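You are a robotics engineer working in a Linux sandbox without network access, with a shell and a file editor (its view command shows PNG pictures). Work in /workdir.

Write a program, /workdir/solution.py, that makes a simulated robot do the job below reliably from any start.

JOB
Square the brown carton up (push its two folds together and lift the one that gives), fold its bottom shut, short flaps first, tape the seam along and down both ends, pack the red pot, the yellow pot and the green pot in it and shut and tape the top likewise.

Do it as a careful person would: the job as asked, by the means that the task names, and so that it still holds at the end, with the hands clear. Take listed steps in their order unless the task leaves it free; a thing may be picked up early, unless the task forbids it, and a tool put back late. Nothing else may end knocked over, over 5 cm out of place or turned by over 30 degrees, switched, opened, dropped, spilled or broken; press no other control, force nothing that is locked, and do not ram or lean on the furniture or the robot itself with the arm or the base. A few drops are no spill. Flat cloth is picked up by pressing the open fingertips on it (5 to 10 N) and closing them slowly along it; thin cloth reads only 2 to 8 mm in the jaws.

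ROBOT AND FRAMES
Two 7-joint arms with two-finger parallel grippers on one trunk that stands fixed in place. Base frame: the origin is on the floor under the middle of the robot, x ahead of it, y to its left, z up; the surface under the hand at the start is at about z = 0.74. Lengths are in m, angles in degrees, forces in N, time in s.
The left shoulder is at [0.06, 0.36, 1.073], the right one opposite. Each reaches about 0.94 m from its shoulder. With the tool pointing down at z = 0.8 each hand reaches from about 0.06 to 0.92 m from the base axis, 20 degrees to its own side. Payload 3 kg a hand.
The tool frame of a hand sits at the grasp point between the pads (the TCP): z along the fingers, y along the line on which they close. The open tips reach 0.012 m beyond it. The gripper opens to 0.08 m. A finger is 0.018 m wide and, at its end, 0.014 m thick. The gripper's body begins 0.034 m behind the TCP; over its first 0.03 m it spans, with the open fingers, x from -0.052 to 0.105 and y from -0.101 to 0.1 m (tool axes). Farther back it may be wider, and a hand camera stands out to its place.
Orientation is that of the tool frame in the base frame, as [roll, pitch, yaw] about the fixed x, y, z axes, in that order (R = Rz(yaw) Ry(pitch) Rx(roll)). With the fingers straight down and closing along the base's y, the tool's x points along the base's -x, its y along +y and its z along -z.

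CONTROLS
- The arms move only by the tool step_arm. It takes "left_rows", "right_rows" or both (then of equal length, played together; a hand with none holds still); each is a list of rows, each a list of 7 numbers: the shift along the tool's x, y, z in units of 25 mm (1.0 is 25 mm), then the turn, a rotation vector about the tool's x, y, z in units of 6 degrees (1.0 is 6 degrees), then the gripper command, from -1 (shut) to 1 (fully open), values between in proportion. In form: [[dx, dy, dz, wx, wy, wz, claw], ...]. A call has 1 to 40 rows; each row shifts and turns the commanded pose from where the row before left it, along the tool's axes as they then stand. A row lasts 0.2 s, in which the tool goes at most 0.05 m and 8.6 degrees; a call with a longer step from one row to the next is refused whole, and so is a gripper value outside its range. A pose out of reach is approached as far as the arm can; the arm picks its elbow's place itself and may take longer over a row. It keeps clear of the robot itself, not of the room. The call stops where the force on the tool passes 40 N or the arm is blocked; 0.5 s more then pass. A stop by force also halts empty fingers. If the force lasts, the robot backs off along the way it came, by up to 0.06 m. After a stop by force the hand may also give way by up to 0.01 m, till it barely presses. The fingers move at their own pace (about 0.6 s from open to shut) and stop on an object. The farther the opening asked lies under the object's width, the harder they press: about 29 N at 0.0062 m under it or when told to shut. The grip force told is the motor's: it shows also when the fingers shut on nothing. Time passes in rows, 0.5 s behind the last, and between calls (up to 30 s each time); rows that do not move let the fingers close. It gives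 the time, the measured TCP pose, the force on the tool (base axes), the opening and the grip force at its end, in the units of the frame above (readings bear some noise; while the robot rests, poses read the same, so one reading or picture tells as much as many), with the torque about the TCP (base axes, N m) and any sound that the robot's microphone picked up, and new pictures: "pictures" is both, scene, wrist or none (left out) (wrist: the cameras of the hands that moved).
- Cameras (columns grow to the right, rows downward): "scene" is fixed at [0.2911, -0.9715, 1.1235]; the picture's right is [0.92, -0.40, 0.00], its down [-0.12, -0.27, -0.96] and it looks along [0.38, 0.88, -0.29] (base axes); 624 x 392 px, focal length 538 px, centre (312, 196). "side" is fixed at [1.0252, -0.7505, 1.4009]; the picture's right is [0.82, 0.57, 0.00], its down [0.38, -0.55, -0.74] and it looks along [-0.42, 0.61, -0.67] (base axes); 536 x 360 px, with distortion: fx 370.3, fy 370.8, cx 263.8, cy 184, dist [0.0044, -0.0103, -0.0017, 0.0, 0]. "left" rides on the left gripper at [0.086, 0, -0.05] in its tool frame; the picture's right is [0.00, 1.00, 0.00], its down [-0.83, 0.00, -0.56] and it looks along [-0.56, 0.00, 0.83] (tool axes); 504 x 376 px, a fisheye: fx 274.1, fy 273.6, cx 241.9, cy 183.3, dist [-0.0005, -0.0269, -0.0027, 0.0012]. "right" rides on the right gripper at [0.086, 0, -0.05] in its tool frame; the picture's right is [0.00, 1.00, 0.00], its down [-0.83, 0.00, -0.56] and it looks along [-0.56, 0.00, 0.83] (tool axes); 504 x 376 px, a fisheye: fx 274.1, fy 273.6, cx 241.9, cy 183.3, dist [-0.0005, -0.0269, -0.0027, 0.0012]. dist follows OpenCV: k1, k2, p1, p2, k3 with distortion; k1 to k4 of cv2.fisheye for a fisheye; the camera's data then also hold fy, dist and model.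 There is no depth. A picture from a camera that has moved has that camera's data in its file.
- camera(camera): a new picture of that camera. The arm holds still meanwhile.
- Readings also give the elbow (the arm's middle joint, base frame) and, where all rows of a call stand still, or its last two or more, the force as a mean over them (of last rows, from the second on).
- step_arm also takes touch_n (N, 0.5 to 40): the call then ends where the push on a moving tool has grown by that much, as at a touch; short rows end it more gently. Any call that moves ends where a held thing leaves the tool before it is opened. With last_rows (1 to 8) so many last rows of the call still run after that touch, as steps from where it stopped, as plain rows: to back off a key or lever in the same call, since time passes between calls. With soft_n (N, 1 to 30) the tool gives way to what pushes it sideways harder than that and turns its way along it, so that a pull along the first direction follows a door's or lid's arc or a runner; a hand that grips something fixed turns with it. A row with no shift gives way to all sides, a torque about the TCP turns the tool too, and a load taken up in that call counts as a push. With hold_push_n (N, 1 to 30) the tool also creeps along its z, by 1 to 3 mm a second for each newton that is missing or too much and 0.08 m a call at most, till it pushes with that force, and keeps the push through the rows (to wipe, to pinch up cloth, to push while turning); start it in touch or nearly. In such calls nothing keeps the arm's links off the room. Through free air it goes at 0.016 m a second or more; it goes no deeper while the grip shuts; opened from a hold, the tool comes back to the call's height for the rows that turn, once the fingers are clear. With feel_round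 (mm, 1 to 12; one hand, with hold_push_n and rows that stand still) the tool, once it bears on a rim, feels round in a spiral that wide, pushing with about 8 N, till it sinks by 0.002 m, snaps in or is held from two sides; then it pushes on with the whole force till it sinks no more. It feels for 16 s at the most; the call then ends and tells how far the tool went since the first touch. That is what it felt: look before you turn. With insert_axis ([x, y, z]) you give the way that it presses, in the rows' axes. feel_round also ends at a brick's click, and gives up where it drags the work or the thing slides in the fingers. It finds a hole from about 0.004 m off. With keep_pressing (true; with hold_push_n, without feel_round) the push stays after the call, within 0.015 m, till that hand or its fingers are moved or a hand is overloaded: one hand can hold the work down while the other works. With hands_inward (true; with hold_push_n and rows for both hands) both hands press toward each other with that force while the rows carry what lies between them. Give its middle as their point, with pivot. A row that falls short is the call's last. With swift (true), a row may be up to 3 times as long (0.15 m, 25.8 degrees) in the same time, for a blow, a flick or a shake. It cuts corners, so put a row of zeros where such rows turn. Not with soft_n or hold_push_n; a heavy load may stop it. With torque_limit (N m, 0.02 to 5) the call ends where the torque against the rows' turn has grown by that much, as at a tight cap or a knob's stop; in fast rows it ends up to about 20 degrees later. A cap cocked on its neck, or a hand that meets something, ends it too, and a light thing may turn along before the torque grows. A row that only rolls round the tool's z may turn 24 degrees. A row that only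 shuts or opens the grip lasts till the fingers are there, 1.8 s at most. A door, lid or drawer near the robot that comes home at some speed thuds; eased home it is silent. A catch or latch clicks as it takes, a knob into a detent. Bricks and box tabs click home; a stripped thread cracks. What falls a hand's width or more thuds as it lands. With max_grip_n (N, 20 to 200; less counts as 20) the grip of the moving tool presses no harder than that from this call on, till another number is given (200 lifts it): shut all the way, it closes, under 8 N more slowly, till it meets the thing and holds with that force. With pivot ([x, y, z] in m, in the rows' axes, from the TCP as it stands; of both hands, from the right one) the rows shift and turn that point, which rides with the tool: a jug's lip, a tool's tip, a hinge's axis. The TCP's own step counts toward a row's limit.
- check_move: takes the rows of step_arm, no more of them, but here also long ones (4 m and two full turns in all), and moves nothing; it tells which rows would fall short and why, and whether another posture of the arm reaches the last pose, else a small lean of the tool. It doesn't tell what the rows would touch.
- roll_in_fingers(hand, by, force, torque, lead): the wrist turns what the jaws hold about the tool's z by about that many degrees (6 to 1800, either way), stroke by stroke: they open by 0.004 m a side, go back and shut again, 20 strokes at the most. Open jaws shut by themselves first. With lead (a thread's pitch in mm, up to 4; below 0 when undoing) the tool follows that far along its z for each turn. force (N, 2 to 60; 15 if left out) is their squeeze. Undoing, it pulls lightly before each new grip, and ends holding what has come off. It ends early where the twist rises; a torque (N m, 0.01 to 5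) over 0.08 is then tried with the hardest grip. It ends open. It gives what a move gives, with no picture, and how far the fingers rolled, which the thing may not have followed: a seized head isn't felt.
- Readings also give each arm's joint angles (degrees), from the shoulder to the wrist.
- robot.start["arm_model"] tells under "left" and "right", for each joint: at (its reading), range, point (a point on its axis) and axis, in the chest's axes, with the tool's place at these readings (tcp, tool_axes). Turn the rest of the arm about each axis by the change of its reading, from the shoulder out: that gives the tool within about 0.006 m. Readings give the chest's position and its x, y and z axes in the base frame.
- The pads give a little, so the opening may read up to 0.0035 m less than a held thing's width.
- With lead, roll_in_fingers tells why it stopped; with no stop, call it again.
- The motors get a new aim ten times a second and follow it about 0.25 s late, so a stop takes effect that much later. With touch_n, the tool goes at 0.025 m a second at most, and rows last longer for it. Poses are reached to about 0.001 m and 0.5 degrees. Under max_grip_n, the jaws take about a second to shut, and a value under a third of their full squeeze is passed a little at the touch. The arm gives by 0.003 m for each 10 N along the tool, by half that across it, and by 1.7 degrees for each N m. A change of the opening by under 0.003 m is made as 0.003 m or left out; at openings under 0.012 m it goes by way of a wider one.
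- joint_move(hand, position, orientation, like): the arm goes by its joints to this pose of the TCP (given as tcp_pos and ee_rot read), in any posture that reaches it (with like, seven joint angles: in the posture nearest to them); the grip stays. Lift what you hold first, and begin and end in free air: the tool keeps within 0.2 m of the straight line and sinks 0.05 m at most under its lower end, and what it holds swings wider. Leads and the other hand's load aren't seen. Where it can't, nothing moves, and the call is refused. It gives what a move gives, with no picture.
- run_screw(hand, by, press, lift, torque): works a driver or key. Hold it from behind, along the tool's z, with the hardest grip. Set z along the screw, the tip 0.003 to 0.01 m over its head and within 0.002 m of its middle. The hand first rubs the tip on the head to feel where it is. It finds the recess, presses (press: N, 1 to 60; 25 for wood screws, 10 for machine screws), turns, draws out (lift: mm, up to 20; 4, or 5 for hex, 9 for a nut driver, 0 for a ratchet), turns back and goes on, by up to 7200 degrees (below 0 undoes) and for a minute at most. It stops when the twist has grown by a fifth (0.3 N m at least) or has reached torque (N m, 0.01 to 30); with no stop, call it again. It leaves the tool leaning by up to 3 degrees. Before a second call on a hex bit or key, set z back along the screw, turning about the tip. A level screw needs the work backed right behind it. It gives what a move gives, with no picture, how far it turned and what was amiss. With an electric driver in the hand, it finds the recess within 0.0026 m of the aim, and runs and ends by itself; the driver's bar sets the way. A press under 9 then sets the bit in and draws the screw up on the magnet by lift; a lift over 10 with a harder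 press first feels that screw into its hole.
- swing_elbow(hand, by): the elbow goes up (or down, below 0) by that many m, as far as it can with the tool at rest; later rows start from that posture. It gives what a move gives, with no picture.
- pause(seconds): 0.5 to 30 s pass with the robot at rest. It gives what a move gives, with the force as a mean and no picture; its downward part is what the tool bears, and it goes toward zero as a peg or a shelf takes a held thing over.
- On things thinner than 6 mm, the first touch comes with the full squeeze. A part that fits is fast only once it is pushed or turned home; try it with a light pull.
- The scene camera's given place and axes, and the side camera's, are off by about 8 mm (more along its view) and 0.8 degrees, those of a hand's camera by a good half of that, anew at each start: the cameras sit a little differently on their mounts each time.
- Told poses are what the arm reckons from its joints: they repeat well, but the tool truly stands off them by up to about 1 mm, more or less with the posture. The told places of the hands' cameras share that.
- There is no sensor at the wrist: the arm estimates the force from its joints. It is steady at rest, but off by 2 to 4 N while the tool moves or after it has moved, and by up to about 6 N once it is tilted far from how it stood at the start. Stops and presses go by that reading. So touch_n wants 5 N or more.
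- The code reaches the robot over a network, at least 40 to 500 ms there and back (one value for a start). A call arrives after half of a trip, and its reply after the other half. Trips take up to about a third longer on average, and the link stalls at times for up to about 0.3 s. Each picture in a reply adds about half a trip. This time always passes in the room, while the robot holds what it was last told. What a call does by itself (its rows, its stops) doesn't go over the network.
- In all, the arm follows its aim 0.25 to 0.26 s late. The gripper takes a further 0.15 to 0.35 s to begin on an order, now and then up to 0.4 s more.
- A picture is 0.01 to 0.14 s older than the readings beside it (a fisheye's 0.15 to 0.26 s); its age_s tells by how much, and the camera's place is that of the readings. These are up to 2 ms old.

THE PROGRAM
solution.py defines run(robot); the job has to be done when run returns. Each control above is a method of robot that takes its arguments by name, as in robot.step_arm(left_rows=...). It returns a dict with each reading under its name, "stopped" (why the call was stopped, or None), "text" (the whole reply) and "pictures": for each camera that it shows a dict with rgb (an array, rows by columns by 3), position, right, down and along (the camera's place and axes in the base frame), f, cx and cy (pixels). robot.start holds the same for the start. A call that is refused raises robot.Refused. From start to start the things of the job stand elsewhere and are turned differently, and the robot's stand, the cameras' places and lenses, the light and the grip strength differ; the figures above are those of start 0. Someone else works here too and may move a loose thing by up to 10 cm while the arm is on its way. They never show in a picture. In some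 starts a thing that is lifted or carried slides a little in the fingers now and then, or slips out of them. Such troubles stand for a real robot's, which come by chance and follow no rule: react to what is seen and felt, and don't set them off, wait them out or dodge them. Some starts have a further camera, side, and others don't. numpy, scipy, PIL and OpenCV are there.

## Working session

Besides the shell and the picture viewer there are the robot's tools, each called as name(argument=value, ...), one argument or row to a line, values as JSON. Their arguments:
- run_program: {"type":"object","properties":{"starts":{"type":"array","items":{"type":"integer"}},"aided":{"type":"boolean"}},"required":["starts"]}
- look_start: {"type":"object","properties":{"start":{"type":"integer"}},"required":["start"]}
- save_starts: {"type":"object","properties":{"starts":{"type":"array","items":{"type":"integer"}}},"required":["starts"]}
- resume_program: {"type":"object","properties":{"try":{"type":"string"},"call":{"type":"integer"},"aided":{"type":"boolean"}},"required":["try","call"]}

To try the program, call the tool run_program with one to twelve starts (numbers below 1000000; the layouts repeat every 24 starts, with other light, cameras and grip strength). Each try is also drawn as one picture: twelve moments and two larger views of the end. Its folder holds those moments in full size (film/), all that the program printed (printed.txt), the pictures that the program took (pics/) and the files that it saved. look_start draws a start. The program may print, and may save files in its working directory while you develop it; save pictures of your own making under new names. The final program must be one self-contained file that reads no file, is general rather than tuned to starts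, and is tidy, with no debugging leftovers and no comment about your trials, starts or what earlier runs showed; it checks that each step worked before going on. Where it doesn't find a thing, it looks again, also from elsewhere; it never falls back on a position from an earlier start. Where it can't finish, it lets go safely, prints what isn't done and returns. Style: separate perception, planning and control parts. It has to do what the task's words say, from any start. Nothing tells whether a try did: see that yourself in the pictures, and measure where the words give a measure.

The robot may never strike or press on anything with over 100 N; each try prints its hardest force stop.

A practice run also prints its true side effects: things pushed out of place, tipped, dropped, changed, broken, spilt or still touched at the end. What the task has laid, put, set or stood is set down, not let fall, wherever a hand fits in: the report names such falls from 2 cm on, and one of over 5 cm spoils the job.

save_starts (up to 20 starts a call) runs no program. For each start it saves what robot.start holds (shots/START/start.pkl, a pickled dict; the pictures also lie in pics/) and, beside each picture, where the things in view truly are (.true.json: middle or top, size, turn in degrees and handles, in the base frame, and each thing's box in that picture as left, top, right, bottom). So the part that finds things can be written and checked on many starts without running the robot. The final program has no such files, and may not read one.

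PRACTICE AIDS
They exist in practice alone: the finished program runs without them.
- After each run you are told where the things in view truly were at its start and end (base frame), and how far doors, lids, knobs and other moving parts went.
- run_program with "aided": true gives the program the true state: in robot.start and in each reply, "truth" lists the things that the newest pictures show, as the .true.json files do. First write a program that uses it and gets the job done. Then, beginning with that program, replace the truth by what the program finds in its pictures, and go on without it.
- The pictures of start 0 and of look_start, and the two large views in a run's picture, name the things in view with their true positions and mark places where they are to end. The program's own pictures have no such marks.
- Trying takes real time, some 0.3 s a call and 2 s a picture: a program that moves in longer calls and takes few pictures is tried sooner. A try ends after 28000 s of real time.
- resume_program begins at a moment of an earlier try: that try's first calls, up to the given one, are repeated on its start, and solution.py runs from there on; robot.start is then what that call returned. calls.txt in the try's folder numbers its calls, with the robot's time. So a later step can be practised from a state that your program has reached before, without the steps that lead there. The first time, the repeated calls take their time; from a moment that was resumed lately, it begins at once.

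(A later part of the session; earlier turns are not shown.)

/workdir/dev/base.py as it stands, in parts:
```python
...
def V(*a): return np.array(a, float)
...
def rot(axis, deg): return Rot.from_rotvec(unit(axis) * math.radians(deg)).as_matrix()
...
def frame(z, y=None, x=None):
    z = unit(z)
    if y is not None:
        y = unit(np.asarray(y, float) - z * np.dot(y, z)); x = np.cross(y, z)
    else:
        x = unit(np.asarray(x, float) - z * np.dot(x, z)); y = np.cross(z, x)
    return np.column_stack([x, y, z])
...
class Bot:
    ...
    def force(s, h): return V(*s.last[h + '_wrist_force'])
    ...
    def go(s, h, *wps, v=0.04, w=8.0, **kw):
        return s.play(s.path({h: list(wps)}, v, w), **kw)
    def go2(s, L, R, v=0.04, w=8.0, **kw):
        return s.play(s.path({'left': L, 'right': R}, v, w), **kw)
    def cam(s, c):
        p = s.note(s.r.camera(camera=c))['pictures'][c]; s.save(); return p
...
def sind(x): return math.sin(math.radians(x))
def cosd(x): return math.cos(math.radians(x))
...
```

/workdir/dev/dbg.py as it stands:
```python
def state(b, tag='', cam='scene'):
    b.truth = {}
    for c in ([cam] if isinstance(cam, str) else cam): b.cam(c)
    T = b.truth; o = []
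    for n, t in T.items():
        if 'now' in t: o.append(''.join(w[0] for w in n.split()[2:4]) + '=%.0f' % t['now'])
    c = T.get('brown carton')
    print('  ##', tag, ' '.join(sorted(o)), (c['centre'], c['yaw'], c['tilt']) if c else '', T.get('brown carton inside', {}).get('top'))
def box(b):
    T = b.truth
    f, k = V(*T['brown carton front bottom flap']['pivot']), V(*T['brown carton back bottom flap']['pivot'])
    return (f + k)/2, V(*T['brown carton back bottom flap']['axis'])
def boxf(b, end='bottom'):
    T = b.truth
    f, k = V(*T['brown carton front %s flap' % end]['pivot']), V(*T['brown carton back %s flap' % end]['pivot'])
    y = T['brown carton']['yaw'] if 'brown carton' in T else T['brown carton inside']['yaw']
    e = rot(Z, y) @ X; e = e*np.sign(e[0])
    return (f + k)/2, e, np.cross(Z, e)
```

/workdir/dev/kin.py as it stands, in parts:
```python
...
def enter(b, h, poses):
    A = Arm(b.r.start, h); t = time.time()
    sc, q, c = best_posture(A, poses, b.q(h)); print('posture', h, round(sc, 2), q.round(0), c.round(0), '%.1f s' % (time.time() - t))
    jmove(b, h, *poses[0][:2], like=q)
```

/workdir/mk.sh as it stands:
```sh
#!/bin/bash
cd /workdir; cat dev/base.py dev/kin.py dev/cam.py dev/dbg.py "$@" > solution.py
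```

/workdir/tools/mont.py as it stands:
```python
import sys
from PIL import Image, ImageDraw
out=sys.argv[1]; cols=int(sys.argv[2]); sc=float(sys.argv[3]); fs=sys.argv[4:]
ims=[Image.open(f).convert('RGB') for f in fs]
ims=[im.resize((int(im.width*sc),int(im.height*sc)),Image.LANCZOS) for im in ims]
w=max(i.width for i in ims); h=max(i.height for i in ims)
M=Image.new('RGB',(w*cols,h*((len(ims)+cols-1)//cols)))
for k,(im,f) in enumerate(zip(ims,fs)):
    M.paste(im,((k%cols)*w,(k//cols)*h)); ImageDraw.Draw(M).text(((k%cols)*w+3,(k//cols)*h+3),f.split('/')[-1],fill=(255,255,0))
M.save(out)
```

resume_program(
  try="040_start6",
  call=186,
  aided=true,
)

```text
start 6: the program ran to its end; ended at 416 s after 51 calls; force stops 4, the hardest at 50 N; side effects: yellow pot was let fall 5 cm into its place; picture: runs/041_start6/film.png
truly, at the start (base frame, m): brown carton middle [0.62, -0.145, 0.742], turned -90.0 degrees; red pot middle [0.74, 0.18, 0.76], turned 10.0 degrees; brown carton inside top [0.575, -0.145, 0.818], turned -90.0 degrees; yellow pot middle [0.798, 0.011, 0.76], turned -132.0 degrees; green pot middle [0.5, 0.101, 0.76], turned 128.0 degrees; brown carton back wall middle [0.62, -0.295, 0.751], turned to 178.0 degrees (shut 90.0, open 0.0); brown carton back top flap middle [0.709, -0.295, 0.751], turned to 0.0 degrees (shut 90.0, open 0.0); brown carton right wall middle [0.62, -0.33, 0.744], turned to 2.0 degrees (shut 90.0, open 0.0); brown carton back bottom flap middle [0.531, -0.295, 0.751], turned to 0.0 degrees (shut 90.0, open 0.0); brown carton right top flap middle [0.705, -0.33, 0.744], turned to -0.0 degrees (shut 90.0, open 0.0); brown carton right bottom flap middle [0.535, -0.33, 0.744], turned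 to -0.0 degrees (shut 90.0, open 0.0); brown carton left wall middle [0.62, -0.11, 0.748], turned to 2.0 degrees (shut 90.0, open 0.0); brown carton front top flap middle [0.709, -0.145, 0.742], turned to 0.0 degrees (shut 90.0, open 0.0); brown carton front bottom flap middle [0.531, -0.145, 0.742], turned to 0.0 degrees (shut 90.0, open 0.0); brown carton left top flap middle [0.705, -0.11, 0.748], turned to 0.0 degrees (shut 90.0, open 0.0); brown carton left bottom flap middle [0.535, -0.11, 0.748], turned to 0.0 degrees (shut 90.0, open 0.0)
truly, at the end (base frame, m): brown carton middle [0.655, -0.089, 0.792], turned -51.0 degrees; red pot middle [0.567, -0.178, 0.766], turned -84.0 degrees; brown carton inside top [0.595, -0.137, 0.748], turned -51.0 degrees; yellow pot middle [0.645, -0.131, 0.766], turned 172.0 degrees; green pot middle [0.635, -0.118, 0.805], turned 129.0 degrees; brown carton front top flap middle [0.68, -0.069, 0.864], turned to -56.6 degrees (shut 90.0, open 0.0); brown carton right top flap middle [0.662, -0.221, 0.877], turned to 5.3 degrees (shut 90.0, open 0.0); brown carton left top flap middle [0.524, -0.048, 0.877], turned to -1.3 degrees (shut 90.0, open 0.0); brown carton back top flap middle [0.509, -0.203, 0.864], turned to -56.2 degrees (shut 90.0, open 0.0); brown carton right wall middle [0.664, -0.224, 0.792], turned to 90.5 degrees (shut 90.0, open 0.0); brown carton back wall middle [0.534, -0.184, 0.792], turned to 89.5 degrees (shut 90.0, open 0.0); brown carton left wall middle [0.524, -0.049, 0.792], turned to 90.5 degrees (shut 90.0, open 0.0); brown carton front bottom flap middle [0.625, -0.113, 0.742], turned to 90.3 degrees (shut 90.0, open 0.0); brown carton right bottom flap middle [0.641, -0.193, 0.746],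 turned to 90.0 degrees (shut 90.0, open 0.0); brown carton back bottom flap middle [0.564, -0.16, 0.742], turned to 90.2 degrees (shut 90.0, open 0.0); brown carton left bottom flap middle [0.548, -0.079, 0.746], turned to 90.8 degrees (shut 90.0, open 0.0)
truly, parts that move: brown carton back wall turns from 90 (shut) to 0 (open) degrees: 178 at the start, 89.5 to 178 on the way, 89.5 at the end; brown carton back top flap turns from 90 (shut) to 0 (open) degrees: 0 at the start, -108.9 to 0 on the way, -56.2 at the end; brown carton right wall turns from 90 (shut) to 0 (open) degrees: 2 at the start, 2 to 90.5 on the way, 90.5 at the end; brown carton back bottom flap turns from 90 (shut) to 0 (open) degrees: 0 at the start, 0 to 90.5 on the way, 90.2 at the end; brown carton right top flap turns from 90 (shut) to 0 (open) degrees: -0 at the start, -0 to 5.8 on the way, 5.3 at the end; brown carton right bottom flap turns from 90 (shut) to 0 (open) degrees: -0 at the start, -0 to 96.2 on the way, 90 at the end; brown carton left wall turns from 90 (shut) to 0 (open) degrees: 2 at the start, 2 to 90.5 on the way, 90.5 at the end; brown carton front top flap turns from 90 (shut) to 0 (open) degrees: 0 at the start, -107.5 to 1.3 on the way, -56.6 at the end
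31.1,  62.8,   0.9,  69.7, -66.5]))]
  ## above F [-1.6 -0.3  2.5] [1.2 0.8 0.4] bb=90 bt=-56 bw=90 fb=90 ft=-70 lb=91 lt=-1 lw=90 rb=90 rt=4 rw=90 ([0.638, -0.098, 0.791], -46.0, 80) None
      [('red pot', [0.653, -0.099, 0.865], 5), ('yellow pot', [0.634, -0.144, 0.772], 13), ('green pot', [0.5, 0.3, 0.76], 0)]
   STOP: stopped in row 6 (left hand): the force on the tool passed its limit at 48 N (the readings are  [('left', array([ 0.6542, -0.1016,  0.8775]), array([ 62. ,  59.4, -30.8,  63.4,   0.2,  67.9, -65. ]))]
  ## down F [-1.1  0.9  7.1] [1.6 0.2 0.9] bb=90 bt=-56 bw=90 fb=90 ft=-70 lb=91 lt=-1 lw=90 rb=90 rt=5 rw=90 ([0.639, -0.097, 0.791], -47.0, 79) None
      [('red pot', [0.656, -0.1, 0.864], 7), ('yellow pot', [0.635, -0.144, 0.772], 14), ('green pot', [0.5, 0.3, 0.76], 0)]
  ## out F [0.8 0.  0. ] [ 1.  -0.6  0.9] bb=90 bt=-56 bw=90 fb=90 ft=-57 lb=91 lt=-1 lw=90 rb=90 rt=5 rw=90 ([0.632, -0.104, 0.792], -47.0, 90) [0.576, -0.157, 0.748]
      [('red pot', [0.551, -0.2, 0.766], 175), ('yellow pot', [0.629, -0.148, 0.767], 8), ('green pot', [0.5, 0.3, 0.76], 0)]
posture left -0.2 [-81. -31.  78. 137.  51.  73.  34.] [-115.  -62.  138.   74.   66.   63.   74.] 0.5 s
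jmove left [0.5005 0.3    0.9751] [-79.3 -28.2  77.2 137.4  48.7  70.1  36.1] None
  ## picked 0.054 F [-1.7  0.7  1.2] [ 1.  -0.3  0.8] bt=-56 bw=90 fb=90 ft=-57 lb=91 lt=-1 lw=90 rb=90 rt=5 rw=90 ([0.632, -0.104, 0.792], -47.0, 90) [0.576, -0.157, 0.748]
      [('red pot', [0.551, -0.2, 0.766], 175), ('yellow pot', [0.629, -0.148, 0.767], 8), ('green pot', [0.5, 0.3, 0.76], 0)]
  ## above F [-0.1  0.4  0.8] [ 0.4 -0.3  0. ] bb=90 bt=-56 bw=90 fb=90 ft=-57 lb=91 lt=-1 lw=90 rb=90 rt=5 rw=90 ([0.65, -0.09, 0.792], -52.0, 90) [0.59, -0.138, 0.748]
      [('red pot', [0.562, -0.179, 0.766], 175), ('yellow pot', [0.641, -0.132, 0.766], 7), ('green pot', [0.634, -0.125, 0.826], 16)]
  ## down F [-3.4  1.  16.1] [ 0.2  0.  -0.2] bb=90 bt=-56 bw=90 fb=90 ft=-68 lb=91 lt=-1 lw=90 rb=90 rt=5 rw=90 ([0.651, -0.089, 0.792], -52.0, 89) [0.59, -0.137, 0.749]
      [('red pot', [0.562, -0.178, 0.769], 175), ('yellow pot', [0.641, -0.131, 0.767], 7), ('green pot', [0.635, -0.126, 0.814], 16)]
  ## out F [-0.2 -0.4  1.3] [ 0.5 -0.2 -0.2] bb=90 bt=-56 bw=90 fb=90 ft=-57 lb=91 lt=-1 lw=90 rb=90 rt=5 rw=90 ([0.655, -0.089, 0.792], -51.0, 90) [0.595, -0.137, 0.748]
      [('red pot', [0.567, -0.178, 0.766], 175), ('yellow pot', [0.645, -0.131, 0.766], 7), ('green pot', [0.635, -0.118, 0.805], 7)]
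```

```bash
cd /workdir; head -22 runs/041_start6/printed.txt | cut -c1-330; ls runs/041_start6/pics | grep png | tr '\n' ' '
```

```text
  ## start F [-1.3 -1.   1.2] [0.7 1.1 1. ] bb=90 bt=-57 bw=90 fb=91 ft=-57 lb=94 lt=-0 lw=90 rb=95 rt=-0 rw=90 ([0.663, -0.054, 0.792], -22.0, 90) None
      [('green pot', [0.5, 0.3, 0.76], 0)]
posture left -0.08 [ 59.  67. -68.  69.  87.  69. 109.] [ 70.  74. -54.  70.  89.  72.  68.] 0.3 s
jmove left [0.7984 0.0111 0.9747] [ 57.9  63.8 -63.4  68.4  82.   66.5 109.3] None
  ## picked 0.054 F [0.1 0.6 1.1] [ 0.4 -0.7  1. ] bb=90 bt=-56 bw=90 fb=91 ft=-54 lb=94 lt=-0 lw=90 rb=95 rt=-0 rw=90 ([0.636, -0.07, 0.761], -33.0, 23) [0.597, -0.129, 0.815]
      [('green pot', [0.5, 0.3, 0.76], 0)]
   STOP: stopped in row 10 (left hand): the force on the tool passed its limit at 49 N (the readings are [('left', array([ 0.6322, -0.154 ,  0.8609]), array([ 71.3,  62.8, -51.5,  77. ,  82.3,  66.2,  66.7]))]
  ## above F [ 0.  -1.4  1.6] [0.9 0.1 1.4] bb=90 bt=-56 bw=90 fb=91 ft=-57 lb=93 lt=-1 lw=90 rb=95 rt=5 rw=90 ([0.623, -0.107, 0.792], -42.0, 90) [0.571, -0.164, 0.748]
      [('yellow pot', [0.633, -0.156, 0.848], 6), ('green pot', [0.5, 0.3, 0.76], 0)]
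   STOP: stopped in row 14 (left hand): the force on the tool passed its limit at 43 N (the readings are [('left', array([ 0.6298, -0.1542,  0.8292]), array([ 70.5,  65.6, -49.8,  75.6,  82.3,  64.5,  67.3]))]
  ## down F [-0.7  0.   6.3] [1.6 0.1 2. ] bb=90 bt=-56 bw=90 fb=91 ft=-84 lb=93 lt=-1 lw=90 rb=94 rt=5 rw=90 ([0.624, -0.106, 0.792], -43.0, 89) [0.571, -0.163, 0.749]
      [('yellow pot', [0.631, -0.155, 0.814], 5), ('green pot', [0.5, 0.3, 0.76], 0)]
  ## out F [-2.4 -0.3  0.6] [0.9 0.4 1.2] bb=90 bt=-56 bw=90 fb=90 ft=-57 lb=91 lt=-1 lw=90 rb=90 rt=6 rw=90 ([0.627, -0.107, 0.792], -44.0, 90) [0.574, -0.163, 0.748]
      [('yellow pot', [0.629, -0.151, 0.767], 8), ('green pot', [0.5, 0.3, 0.76], 0)]
posture left 0.58 [ 55.  41. -44.  89.  -1.  57. -92.] [ 62.  71. -33.  57.   6.  68. -68.] 0.4 s
jmove left [0.7393 0.1803 0.9747] [ 53.   39.7 -41.   89.6  -3.8  57.  -90.4] None
  ## picked 0.054 F [-0.9  1.4  1.3] [ 0.4 -0.7  1.9] bb=90 bt=-56 bw=90 fb=90 ft=-57 lb=91 lt=-1 lw=90 rb=90 rt=6 rw=90 ([0.627, -0.107, 0.792], -44.0, 90) [0.574, -0.163, 0.748]
      [('yellow pot', [0.629, -0.151, 0.767], 8), ('green pot', [0.5, 0.3, 0.76], 0)]
   STOP: stopped in row 9 (left hand): the force on the tool passed its limit at 50 N (the readings are  [('left', array([ 0.6505, -0.1003,  0.8788]), array([ 62.2,  59.5, -31.1,  62.8,   0.9,  69.7, -66.5]))]
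  ## above F [-1.6 -0.3  2.5] [1.2 0.8 0.4] bb=90 bt=-56 bw=90 fb=90 ft=-70 lb=91 lt=-1 lw=90 rb=90 rt=4 rw=90 ([0.638, -0.098, 0.791], -46.0, 80) None
      [('red pot', [0.653, -0.099, 0.865], 5), ('yellow pot', [0.634, -0.144, 0.772], 13), ('green pot', [0.5, 0.3, 0.76], 0)]
   STOP: stopped in row 6 (left hand): the force on the tool passed its limit at 48 N (the readings are  [('left', array([ 0.6542, -0.1016,  0.8775]), array([ 62. ,  59.4, -30.8,  63.4,   0.2,  67.9, -65. ]))]
237_side.png 238_scene.png 239_side.png 244_scene.png 246_left.png 248_scene.png 250_scene.png 251_left.png 254_scene.png 255_side.png 256_left.png 260_scene.png 262_left.png 264_scene.png 266_scene.png 267_left.png 270_scene.png 271_side.png 272_left.png 276_scene.png 278_left.png 280_scene.png 282_scene.png 283_left.png 286_scene.png 287_side.png 288_left.png 
```

```bash
cd /workdir
cat > dev/e26.py <<'E'
def run(robot):
    b = Bot(robot); b.quiet = True
    def rep(tag, c='scene'):
        state(b, '%s F %s %s' % (tag, b.force('left'), b.force('right')), c)
        if not isinstance(c, str): print('     ', [(n[0], t['centre'], t['tilt']) for n, t in b.truth.items() if 'pot' in n])
    rep('start', ['scene', 'side'])
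    M, E_, L_ = boxf(b, 'top'); M0 = V(M[0], M[1], 0)
    R = frame(-Z, x=L_); P = V(0.798, 0.011, 0.765); Q = V(0.62, 0.24, 0.765)
    enter(b, 'left', [(P + 0.22*Z + 0.05*L_, R), (P, R), (Q, R)])
    b.go('left', (P + 0.1*Z, R, 0.08), (P, R), hold=1); b.go('left', (None, None, 0), hold=4)
    b.go('left', (P + 0.05*Z, R), (Q + 0.05*Z, R), (Q, R), hold=1); b.go('left', (None, None, 0.08), hold=3); b.go('left', (Q + 0.25*Z, R))
    def push(s, ph, r=0.055, off=0.0, lean=10):
        R = frame(-Z*cosd(lean) - s*L_*sind(lean), x=s*L_)
        n = -s*L_*cosd(ph) + Z*sind(ph)
        c = M + s*0.0765*L_ + r*(s*L_*sind(ph) + Z*cosd(ph)) + (0.0015 + off)*n
        return (c - 0.009*R[:,0]*np.clip(np.dot(R[:,0], -n)*8, -1, 1) - 0.012*R[:,2], R, 0.05)
    def both(W, **kw): b.go2([push(1, *w) for w in W], [push(-1, *w) for w in W], **kw)
    for h, s in (('left', 1), ('right', -1)):
        enter(b, h, [push(s, 40, 0.2), push(s, 0, 0.11, 0.015), push(s, 0), push(s, 100)])
    both([(0, 0.11, 0.015), (0, 0.055, 0.015)], v=0.02, hold=1)
    both([(a,) for a in range(0, 106, 15)], v=0.01, hold=1)
    both([(90,), (75,), (60,), (45,), (30,), (30, 0.2)], v=0.02, hold=1); rep('released', ['scene', 'side'])
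    b.go('right', (V(0.5, -0.45, 1.1), None))
    for P, s, lp, ph, zf in [(V(0.74, 0.18, 0.775), 1, 0.03, 28, 0.7445), (V(0.62, 0.24, 0.775), -1, 0.029, 28, 0.7445), (V(0.5, 0.3, 0.775), 1, 0.003, 20, 0.785)]:
        R = frame(-Z*cosd(ph) + s*L_*sind(ph), x=s*L_)
        T = M0 + s*lp*L_ + (zf + 0.035)*Z
        Rp = R if s > 0 else rot(Z, -90) @ R
        W = [(P + 0.2*Z, Rp), (P, Rp), (P + 0.17*Z, Rp), (V(*T[:2], 0.96), R), (T, R)]
        enter(b, 'left', W)
        b.go('left', (P + 0.04*Z, Rp, 0.08), W[1], v=0.03, hold=1); b.go('left', (None, None, 0), hold=4)
        b.go('left', *W[2:4], v=0.03, hold=1); b.cam('left')
        b.go('left', (T + 0.02*Z, R), v=0.015, hold=1); rep('above')
        b.go('left', (T, R), v=0.005, hold=1); rep('down', ['scene', 'left'])
        b.go('left', (None, None, 0.07), hold=3); b.go('left', (V(*T[:2], 0.96), R), v=0.02, hold=1); rep('out', ['scene', 'side', 'left'])
E
./mk.sh dev/e26.py
```

```text
(no output)
```

resume_program(
  try="041_start6",
  call=165,
  aided=true,
)

```text
start 6: the program crashed; ended at 302 s after 2 calls; force stops 0; side effects: none; picture: runs/042_start6/film.png
truly, at the start (base frame, m): brown carton middle [0.62, -0.145, 0.742], turned -90.0 degrees; red pot middle [0.74, 0.18, 0.76], turned 10.0 degrees; brown carton inside top [0.575, -0.145, 0.818], turned -90.0 degrees; yellow pot middle [0.798, 0.011, 0.76], turned -132.0 degrees; green pot middle [0.5, 0.101, 0.76], turned 128.0 degrees; brown carton back wall middle [0.62, -0.295, 0.751], turned to 178.0 degrees (shut 90.0, open 0.0); brown carton back top flap middle [0.709, -0.295, 0.751], turned to 0.0 degrees (shut 90.0, open 0.0); brown carton right wall middle [0.62, -0.33, 0.744], turned to 2.0 degrees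 (shut 90.0, open 0.0); brown carton back bottom flap middle [0.531, -0.295, 0.751], turned to 0.0 degrees (shut 90.0, open 0.0); brown carton right top flap middle [0.705, -0.33, 0.744], turned to -0.0 degrees (shut 90.0, open 0.0); brown carton right bottom flap middle [0.535, -0.33, 0.744], turned to -0.0 degrees (shut 90.0, open 0.0); brown carton left wall middle [0.62, -0.11, 0.748], turned to 2.0 degrees (shut 90.0, open 0.0); brown carton front top flap middle [0.709, -0.145, 0.742], turned to 0.0 degrees (shut 90.0, open 0.0); brown carton front bottom flap middle [0.531, -0.145, 0.742], turned to 0.0 degrees (shut 90.0, open 0.0); brown carton left top flap middle [0.705, -0.11, 0.748], turned to 0.0 degrees (shut 90.0, open 0.0); brown carton left bottom flap middle [0.535, -0.11, 0.748], turned to 0.0 degrees (shut 90.0, open 0.0)
truly, at the end (base frame, m): brown carton middle [0.664, -0.053, 0.792], turned -22.0 degrees; red pot middle [0.74, 0.18, 0.76], turned 10.0 degrees; yellow pot middle [0.798, 0.011, 0.76], turned -132.0 degrees; green pot middle [0.5, 0.3, 0.76], turned 128.0 degrees; brown carton back top flap middle [0.605, -0.195, 0.881], turned to -0.1 degrees (shut 90.0, open 0.0); brown carton front top flap middle [0.664, -0.054, 0.881], turned to 1.3 degrees (shut 90.0, open 0.0); brown carton back wall middle [0.605, -0.195, 0.792], turned to 89.5 degrees (shut 90.0, open 0.0); brown carton left top flap middle [0.531, -0.082, 0.877], turned to -0.0 degrees (shut 90.0, open 0.0); brown carton right top flap middle [0.738, -0.166, 0.877], turned to -0.0 degrees (shut 90.0, open 0.0); brown carton back bottom flap middle [0.619, -0.159, 0.742], turned to 90.5 degrees (shut 90.0, open 0.0); brown carton front bottom flap middle [0.65,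 -0.088, 0.742], turned to 90.7 degrees (shut 90.0, open 0.0); brown carton left wall middle [0.531, -0.082, 0.792], turned to 90.5 degrees (shut 90.0, open 0.0); brown carton right wall middle [0.738, -0.166, 0.792], turned to 90.5 degrees (shut 90.0, open 0.0); brown carton left bottom flap middle [0.566, -0.096, 0.749], turned to 94.7 degrees (shut 90.0, open 0.0); brown carton right bottom flap middle [0.703, -0.151, 0.75], turned to 96.2 degrees (shut 90.0, open 0.0); red tape gun middle [0.639, -0.555, 0.769], turned 10.0 degrees
truly, parts that move: brown carton back wall turns from 90 (shut) to 0 (open) degrees: 178 at the start, 89.5 to 178 on the way, 89.5 at the end; brown carton back top flap turns from 90 (shut) to 0 (open) degrees: 0 at the start, -0.1 to 0 on the way, -0.1 at the end; brown carton right wall turns from 90 (shut) to 0 (open) degrees: 2 at the start, 2 to 90.5 on the way, 90.5 at the end; brown carton back bottom flap turns from 90 (shut) to 0 (open) degrees: 0 at the start, 0 to 90.5 on the way, 90.5 at the end; brown carton right top flap turns from 90 (shut) to 0 (open) degrees: -0 at the start, -0 to -0 on the way, -0 at the end; brown carton right bottom flap turns from 90 (shut) to 0 (open) degrees: -0 at the start, -0 to 96.2 on the way, 96.2 at the end; brown carton left wall turns from 90 (shut) to 0 (open) degrees: 2 at the start, 2 to 90.5 on the way, 90.5 at the end; brown carton front top flap turns from 90 (shut) to 0 (open) degrees: 0 at the start, 0 to 1.3 on the way, 1.3 at the end
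  ## start F [-2.   0.1  0.7] [1.5 0.9 0.2] bb=90 bt=-0 bw=90 fb=91 ft=1 lb=95 lt=-0 lw=90 rb=96 rt=-0 rw=90 ([0.664, -0.053, 0.792], -22.0, 90) None
      [('r', [0.74, 0.18, 0.76], 0), ('y', [0.798, 0.011, 0.76], 0), ('g', [0.5, 0.3, 0.76], 0)]
Traceback (most recent call last):
  File "solution.py", line 252, in run
    enter(b, 'left', [(P + 0.22*Z + 0.05*L_, R), (P, R), (Q, R)])
    ~~~~~^^^^^^^^^^^^^^^^^^^^^^^^^^^^^^^^^^^^^^^^^^^^^^^^^^^^^^^^
  File "solution.py", line 190, in enter
    sc, q, c = best_posture(A, poses, b.q(h)); print('posture', h, round(sc, 2), q.round(0), c.round(0), '%.1f s' % (time.time() - t))
    ^^^^^^^^
TypeError: cannot unpack non-iterable NoneType object
```

```bash
cd /workdir; python3 - <<'E'
s=open('dev/e26.py').read()
s=s.replace("enter(b, 'left', [(P + 0.22*Z + 0.05*L_, R), (P, R), (Q, R)])\n    b.go('left', (P + 0.1*Z, R, 0.08), (P, R), hold=1)","R = rot(Y, -12) @ R; enter(b, 'left', [(V(0.72, 0.12, 0.98), R), (P, R), (Q, R)])\n    b.go('left', (P + 0.06*Z + 0.04*L_, R, 0.08), (P + 0.05*Z, R), (P, R), hold=1)")
s=s.replace("R = frame(-Z, x=L_); P =","R = frame(-Z, x=X); P =")
open('dev/e26.py','w').write(s)
E
./mk.sh dev/e26.py
```

```text
(no output)
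```

resume_program(
  try="042_start6",
  call=165,
  aided=true,
)

```text
start 6: the program ran to its end; ended at 418 s after 61 calls; force stops 1, the hardest at 40 N; side effects: none; picture: runs/043_start6/film.png
truly, at the start (base frame, m): brown carton middle [0.62, -0.145, 0.742], turned -90.0 degrees; red pot middle [0.74, 0.18, 0.76], turned 10.0 degrees; brown carton inside top [0.575, -0.145, 0.818], turned -90.0 degrees; yellow pot middle [0.798, 0.011, 0.76], turned -132.0 degrees; green pot middle [0.5, 0.101, 0.76], turned 128.0 degrees; brown carton back wall middle [0.62, -0.295, 0.751], turned to 178.0 degrees (shut 90.0, open 0.0); brown carton back top flap middle [0.709, -0.295, 0.751], turned to 0.0 degrees (shut 90.0, open 0.0); brown carton right wall middle [0.62, -0.33, 0.744], turned to 2.0 degrees (shut 90.0, open 0.0); brown carton back bottom flap middle [0.531, -0.295, 0.751], turned to 0.0 degrees (shut 90.0, open 0.0); brown carton right top flap middle [0.705, -0.33, 0.744], turned to -0.0 degrees (shut 90.0, open 0.0); brown carton right bottom flap middle [0.535, -0.33, 0.744], turned to -0.0 degrees (shut 90.0, open 0.0); brown carton left wall middle [0.62, -0.11, 0.748], turned to 2.0 degrees (shut 90.0, open 0.0); brown carton front top flap middle [0.709, -0.145, 0.742], turned to 0.0 degrees (shut 90.0, open 0.0); brown carton front bottom flap middle [0.531, -0.145, 0.742], turned to 0.0 degrees (shut 90.0, open 0.0); brown carton left top flap middle [0.705, -0.11, 0.748], turned to 0.0 degrees (shut 90.0, open 0.0); brown carton left bottom flap middle [0.535, -0.11, 0.748], turned to 0.0 degrees (shut 90.0, open 0.0)
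truly, at the end (base frame, m): brown carton middle [0.664, -0.053, 0.792], turned -22.0 degrees; red pot middle [0.649, -0.1, 0.764], turned 10.0 degrees; yellow pot middle [0.624, -0.15, 0.764], turned -45.0 degrees; green pot middle [0.636, -0.121, 0.804], turned 128.0 degrees; brown carton right top flap middle [0.738, -0.166, 0.877], turned to -0.0 degrees (shut 90.0, open 0.0); brown carton left top flap middle [0.53, -0.081, 0.877], turned to -0.5 degrees (shut 90.0, open 0.0); brown carton front top flap middle [0.676, -0.025, 0.866], turned to -52.1 degrees (shut 90.0, open 0.0); brown carton back top flap middle [0.593, -0.223, 0.866], turned to -52.9 degrees (shut 90.0, open 0.0); brown carton back wall middle [0.604, -0.195, 0.792], turned to 89.5 degrees (shut 90.0, open 0.0); brown carton left wall middle [0.531, -0.081, 0.792], turned to 90.5 degrees (shut 90.0, open 0.0); brown carton right wall middle [0.738, -0.166, 0.792], turned to 90.5 degrees (shut 90.0, open 0.0); brown carton front bottom flap middle [0.65, -0.088, 0.742], turned to 90.6 degrees (shut 90.0, open 0.0); brown carton back bottom flap middle [0.619, -0.159, 0.742], turned to 90.4 degrees (shut 90.0, open 0.0); brown carton right bottom flap middle [0.703, -0.151, 0.749], turned to 95.0 degrees (shut 90.0, open 0.0); brown carton left bottom flap middle [0.566, -0.096, 0.748], turned to 93.9 degrees (shut 90.0, open 0.0); red tape gun middle [0.639, -0.555, 0.769], turned 10.0 degrees
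truly, parts that move: brown carton back wall turns from 90 (shut) to 0 (open) degrees: 178 at the start, 89.5 to 178 on the way, 89.5 at the end; brown carton back top flap turns from 90 (shut) to 0 (open) degrees: 0 at the start, -104.2 to 0 on the way, -52.9 at the end; brown carton right wall turns from 90 (shut) to 0 (open) degrees: 2 at the start, 2 to 90.5 on the way, 90.5 at the end; brown carton back bottom flap turns from 90 (shut) to 0 (open) degrees: 0 at the start, 0 to 90.5 on the way, 90.4 at the end; brown carton right top flap turns from 90 (shut) to 0 (open) degrees: -0 at the start, -0 to -0 on the way, -0 at the end; brown carton right bottom flap turns from 90 (shut) to 0 (open) degrees: -0 at the start, -0 to 96.2 on the way, 95 at the end; brown carton left wall turns from 90 (shut) to 0 (open) degrees: 2 at the start, 2 to 90.5 on the way, 90.5 at the end; brown carton front top flap turns from 90 (shut) to 0 (open) degrees: 0 at the start, -101.9 to 1.3 on the way, -52.1 at the end
.4 -34.1  63.9 -74.2] None
  ## above F [-0.7 -0.4 -0.1] [ 0.6 -0.4  1.6] bt=-53 bw=90 fb=91 ft=-52 lb=94 lt=-0 lw=90 rb=96 rt=-0 rw=90 ([0.664, -0.053, 0.792], -22.0, 90) None
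  ## down F [-0.7  0.7  0.1] [ 0.5 -0.4  1.5] bb=90 bt=-53 bw=90 fb=91 ft=-52 lb=94 lt=2 lw=90 rb=95 rt=-0 rw=90 ([0.663, -0.052, 0.793], -22.0, 90) [0.635, -0.123, 0.748]
      [('r', [0.648, -0.1, 0.773], 1), ('y', [0.621, 0.239, 0.76], 0), ('g', [0.5, 0.3, 0.76], 0)]
  ## out F [-1.   0.7  0.9] [ 0.5 -0.5  1.4] bb=90 bt=-53 bw=90 fb=91 ft=-52 lb=94 lt=-0 lw=90 rb=95 rt=-0 rw=90 ([0.664, -0.053, 0.792], -22.0, 90) [0.635, -0.124, 0.748]
      [('r', [0.649, -0.1, 0.764], 1), ('y', [0.621, 0.239, 0.76], 0), ('g', [0.5, 0.3, 0.76], 0)]
posture left 0.8 [ 37.  30. -29.  93.   7.  88. -16.] [ 51.  61. -20.  72.  58.  54.  73.] 0.4 s
jmove left [0.6194 0.2403 0.9754] [ 36.9  29.6 -28.3  93.    7.3  88.2 -15.3] None
  ## above F [-1.5 -0.1 -0.3] [ 1.  -0.1  1.3] bb=90 bt=-53 bw=90 fb=91 ft=-52 lb=94 lt=-0 lw=90 rb=95 rt=-0 rw=90 ([0.664, -0.053, 0.792], -22.0, 90) None
  ## down F [-0.6  0.5  0.3] [0.8 0.  2. ] bb=90 bt=-53 bw=90 fb=91 ft=-52 lb=94 lt=-0 lw=90 rb=95 rt=-0 rw=90 ([0.664, -0.053, 0.792], -22.0, 90) [0.635, -0.124, 0.748]
      [('r', [0.649, -0.1, 0.764], 1), ('y', [0.624, -0.15, 0.764], 0), ('g', [0.5, 0.3, 0.76], 0)]
  ## out F [-2.  -1.4  0.5] [0.6 0.3 1.2] bb=90 bt=-53 bw=90 fb=91 ft=-52 lb=94 lt=-0 lw=90 rb=95 rt=-0 rw=90 ([0.664, -0.053, 0.792], -22.0, 90) [0.635, -0.124, 0.748]
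      [('r', [0.649, -0.1, 0.764], 1), ('y', [0.624, -0.15, 0.764], 0), ('g', [0.5, 0.3, 0.76], 0)]
posture left 0.32 [ -65.  -50.   80.  146.   40.   49. -128.] [-107.  -77.  122.   58.   39.   73.  -82.] 0.5 s
jmove left [0.5    0.3    0.9749] [ -63.6  -45.3   79.   146.2   35.    46.2 -124.8] None
  ## above F [-1.7  0.9  0. ] [0.8 0.5 1. ] bb=90 bt=-53 bw=90 fb=91 ft=-52 lb=94 lt=-0 lw=90 rb=95 rt=-0 rw=90 ([0.664, -0.053, 0.792], -22.0, 90) [0.635, -0.124, 0.748]
  ## down F [-1.8  1.2  1. ] [0.9 0.3 1. ] bb=90 bt=-53 bw=90 fb=91 ft=-52 lb=94 lt=-0 lw=90 rb=95 rt=-0 rw=90 ([0.664, -0.053, 0.792], -22.0, 90) [0.635, -0.124, 0.748]
      [('r', [0.649, -0.1, 0.764], 1), ('y', [0.624, -0.15, 0.764], 0), ('g', [0.636, -0.121, 0.805], 0)]
  ## out F [-0.9 -1.3 -0.2] [0.7 0.3 1. ] bb=90 bt=-53 bw=90 fb=91 ft=-52 lb=94 lt=-0 lw=90 rb=95 rt=-0 rw=90 ([0.664, -0.053, 0.792], -22.0, 90) None
      [('r', [0.649, -0.1, 0.764], 1), ('g', [0.636, -0.121, 0.804], 1), ('y', [0.624, -0.15, 0.764], 0)]
```

```bash
cd /workdir; head -9 runs/043_start6/printed.txt | cut -c1-330; ls runs/043_start6/pics | grep png | tr '\n' ' '; tail -1 runs/043_start6/calls.txt; F=$(ls runs/043_start6/pics/*left.png); python3 tools/mont.py v/a.png 3 1 $(echo $F | cut -d' ' -f1,2,3,4,6,9)
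```

```text
  ## start F [-2.   0.1  0.7] [1.5 0.9 0.2] bb=90 bt=-0 bw=90 fb=91 ft=1 lb=95 lt=-0 lw=90 rb=96 rt=-0 rw=90 ([0.664, -0.053, 0.792], -22.0, 90) None
      [('r', [0.74, 0.18, 0.76], 0), ('y', [0.798, 0.011, 0.76], 0), ('g', [0.5, 0.3, 0.76], 0)]
posture left -0.08 [  54.   33.  -39.   98.   22.   46. -172.] [  38.   37.  -20.  125.   42.   11. -197.] 0.3 s
jmove left [0.7202 0.1199 0.9803] [  50.9   31.2  -34.9   98.2   17.9   45.4 -170. ] None
   STOP: stopped in row 10 (left hand): the arm was blocked (forearm on something outside); the commande [('left', array([0.7987, 0.0101, 0.7902]), array([  39.4,   71.1,  -24.5,   53.7,   22.3,   48.4, -160.5]))]
   STOP: stopped in row 12 (left hand): the force on the tool passed its limit at 40 N (the readings are [('left', array([0.6206, 0.2389, 0.7868]), array([  35.6,   33.3,  -18.7,  126.9,   32.5,   11.1, -190.4]))]
posture left 0.77 [  58.   45.  -52.   78.   45.   77. -110.] [  60.   56.  -44.   82.   53.   63. -111.] 0.2 s
jmove left [0.708  0.0584 1.0105] [  55.8   42.8  -47.9   78.4   41.8   75.7 -108.5] None
posture right 0.71 [  0.  -5.   3. 135.  13.  46. -73.] [  2.  19.  10. 134.  14.  23. -70.] 0.2 s
214_side.png 215_scene.png 216_side.png 230_scene.png 231_side.png 237_left.png 239_scene.png 241_scene.png 242_left.png 245_scene.png 246_side.png 247_left.png 252_left.png 254_scene.png 256_scene.png 257_left.png 260_scene.png 261_side.png 262_left.png 267_left.png 269_scene.png 271_scene.png 272_left.png 275_scene.png 276_side.png 277_left.png 226 417.4 s camera
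```

View /workdir/v/a.png

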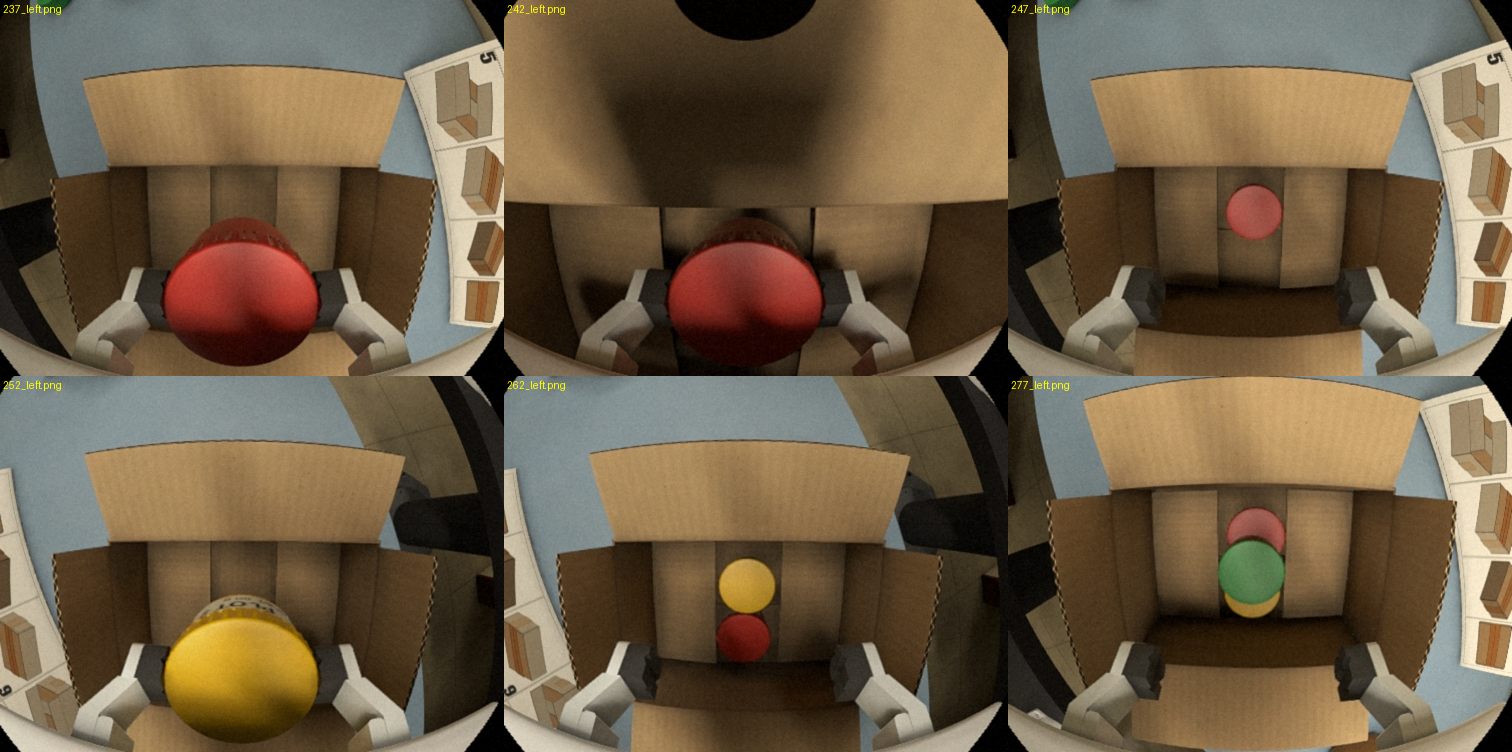

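```bash
cd /workdir
python3 - <<'E'
import json,numpy as np
for l in open('/workdir/runs/043_start6/cmd.jsonl'):
    k,d=l.split('|'); t=float(k.split()[0]); d=json.loads(d)
    if 340<t<366: print(k[:36], np.round(d['cmd']['left'][0],4))
E
sed -n 9,13p runs/043_start6/printed.txt | cut -c1-200; python3 tools/mont.py v/a.png 2 1 runs/043_start6/pics/{241_scene,256_scene}.png
```

```text
340.3 [0.697, 0.0316, 1.0298] [0.571 [0.6976 0.0322 1.0303]
340.3 [0.697, 0.0316, 1.0298] [0.571 [0.6976 0.0322 1.0303]
340.3 [0.697, 0.0316, 1.0298] [0.571 [0.6976 0.0322 1.0303]
343.5 [0.6972, 0.0316, 1.0297] [0.50 [0.6976 0.0322 1.0303]
345.5 [0.7399, 0.18, 0.9746] [0.5004 [0.74  0.18  0.975]
348.0 [0.7402, 0.18, 0.7753] [0.5006 [0.74  0.18  0.775]
350.1 [0.7402, 0.1802, 0.7753] [0.50 [0.74  0.18  0.775]
354.3 [0.6459, -0.096, 0.9598] [0.50 [ 0.6457 -0.0962  0.96  ]
354.3 [0.6459, -0.096, 0.9598] [0.50 [ 0.6457 -0.0962  0.96  ]
357.7 [0.6451, -0.0964, 0.7991] [0.5 [ 0.6457 -0.0962  0.7995]
357.7 [0.6451, -0.0964, 0.7991] [0.5 [ 0.6457 -0.0962  0.7995]
359.8 [0.6478, -0.0998, 0.7884] [0.5 [ 0.6457 -0.0962  0.7795]
359.8 [0.6478, -0.0998, 0.7884] [0.5 [ 0.6457 -0.0962  0.7795]
359.8 [0.6478, -0.0998, 0.7884] [0.5 [ 0.6457 -0.0962  0.7795]
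362.2 [0.6477, -0.0997, 0.7888] [0.5 [ 0.6457 -0.0962  0.7795]
365.1 [0.6458, -0.0957, 0.96] [0.500 [ 0.6457 -0.0962  0.96  ]
365.1 [0.6458, -0.0957, 0.96] [0.500 [ 0.6457 -0.0962  0.96  ]
365.1 [0.6458, -0.0957, 0.96] [0.500 [ 0.6457 -0.0962  0.96  ]
365.1 [0.6458, -0.0957, 0.96] [0.500 [ 0.6457 -0.0962  0.96  ]
posture right 0.71 [  0.  -5.   3. 135.  13.  46. -73.] [  2.  19.  10. 134.  14.  23. -70.] 0.2 s
jmove right [ 0.5608 -0.3068  1.0102] [  0.9  -4.9   3.  135.1  12.9  46.4 -72.8] None
  ## released F [0.8 0.4 1. ] [1.1 1.2 0. ] bb=90 bt=-53 bw=90 fb=91 ft=-52 lb=94 lt=-0 lw=90 rb=96 rt=-0 rw=90 ([0.664, -0.053, 0.792], -22.0, 90) None
      [('r', [0.74, 0.18, 0.76], 0), ('y', [0.621, 0.239, 0.76], 0), ('g', [0.5, 0.3, 0.76], 0)]
posture left 0.87 [ 18.  33.   4.  88. -34.  63. -74.] [ 40.  67.   7.  56. -34.  72. -54.] 0.4 s
```

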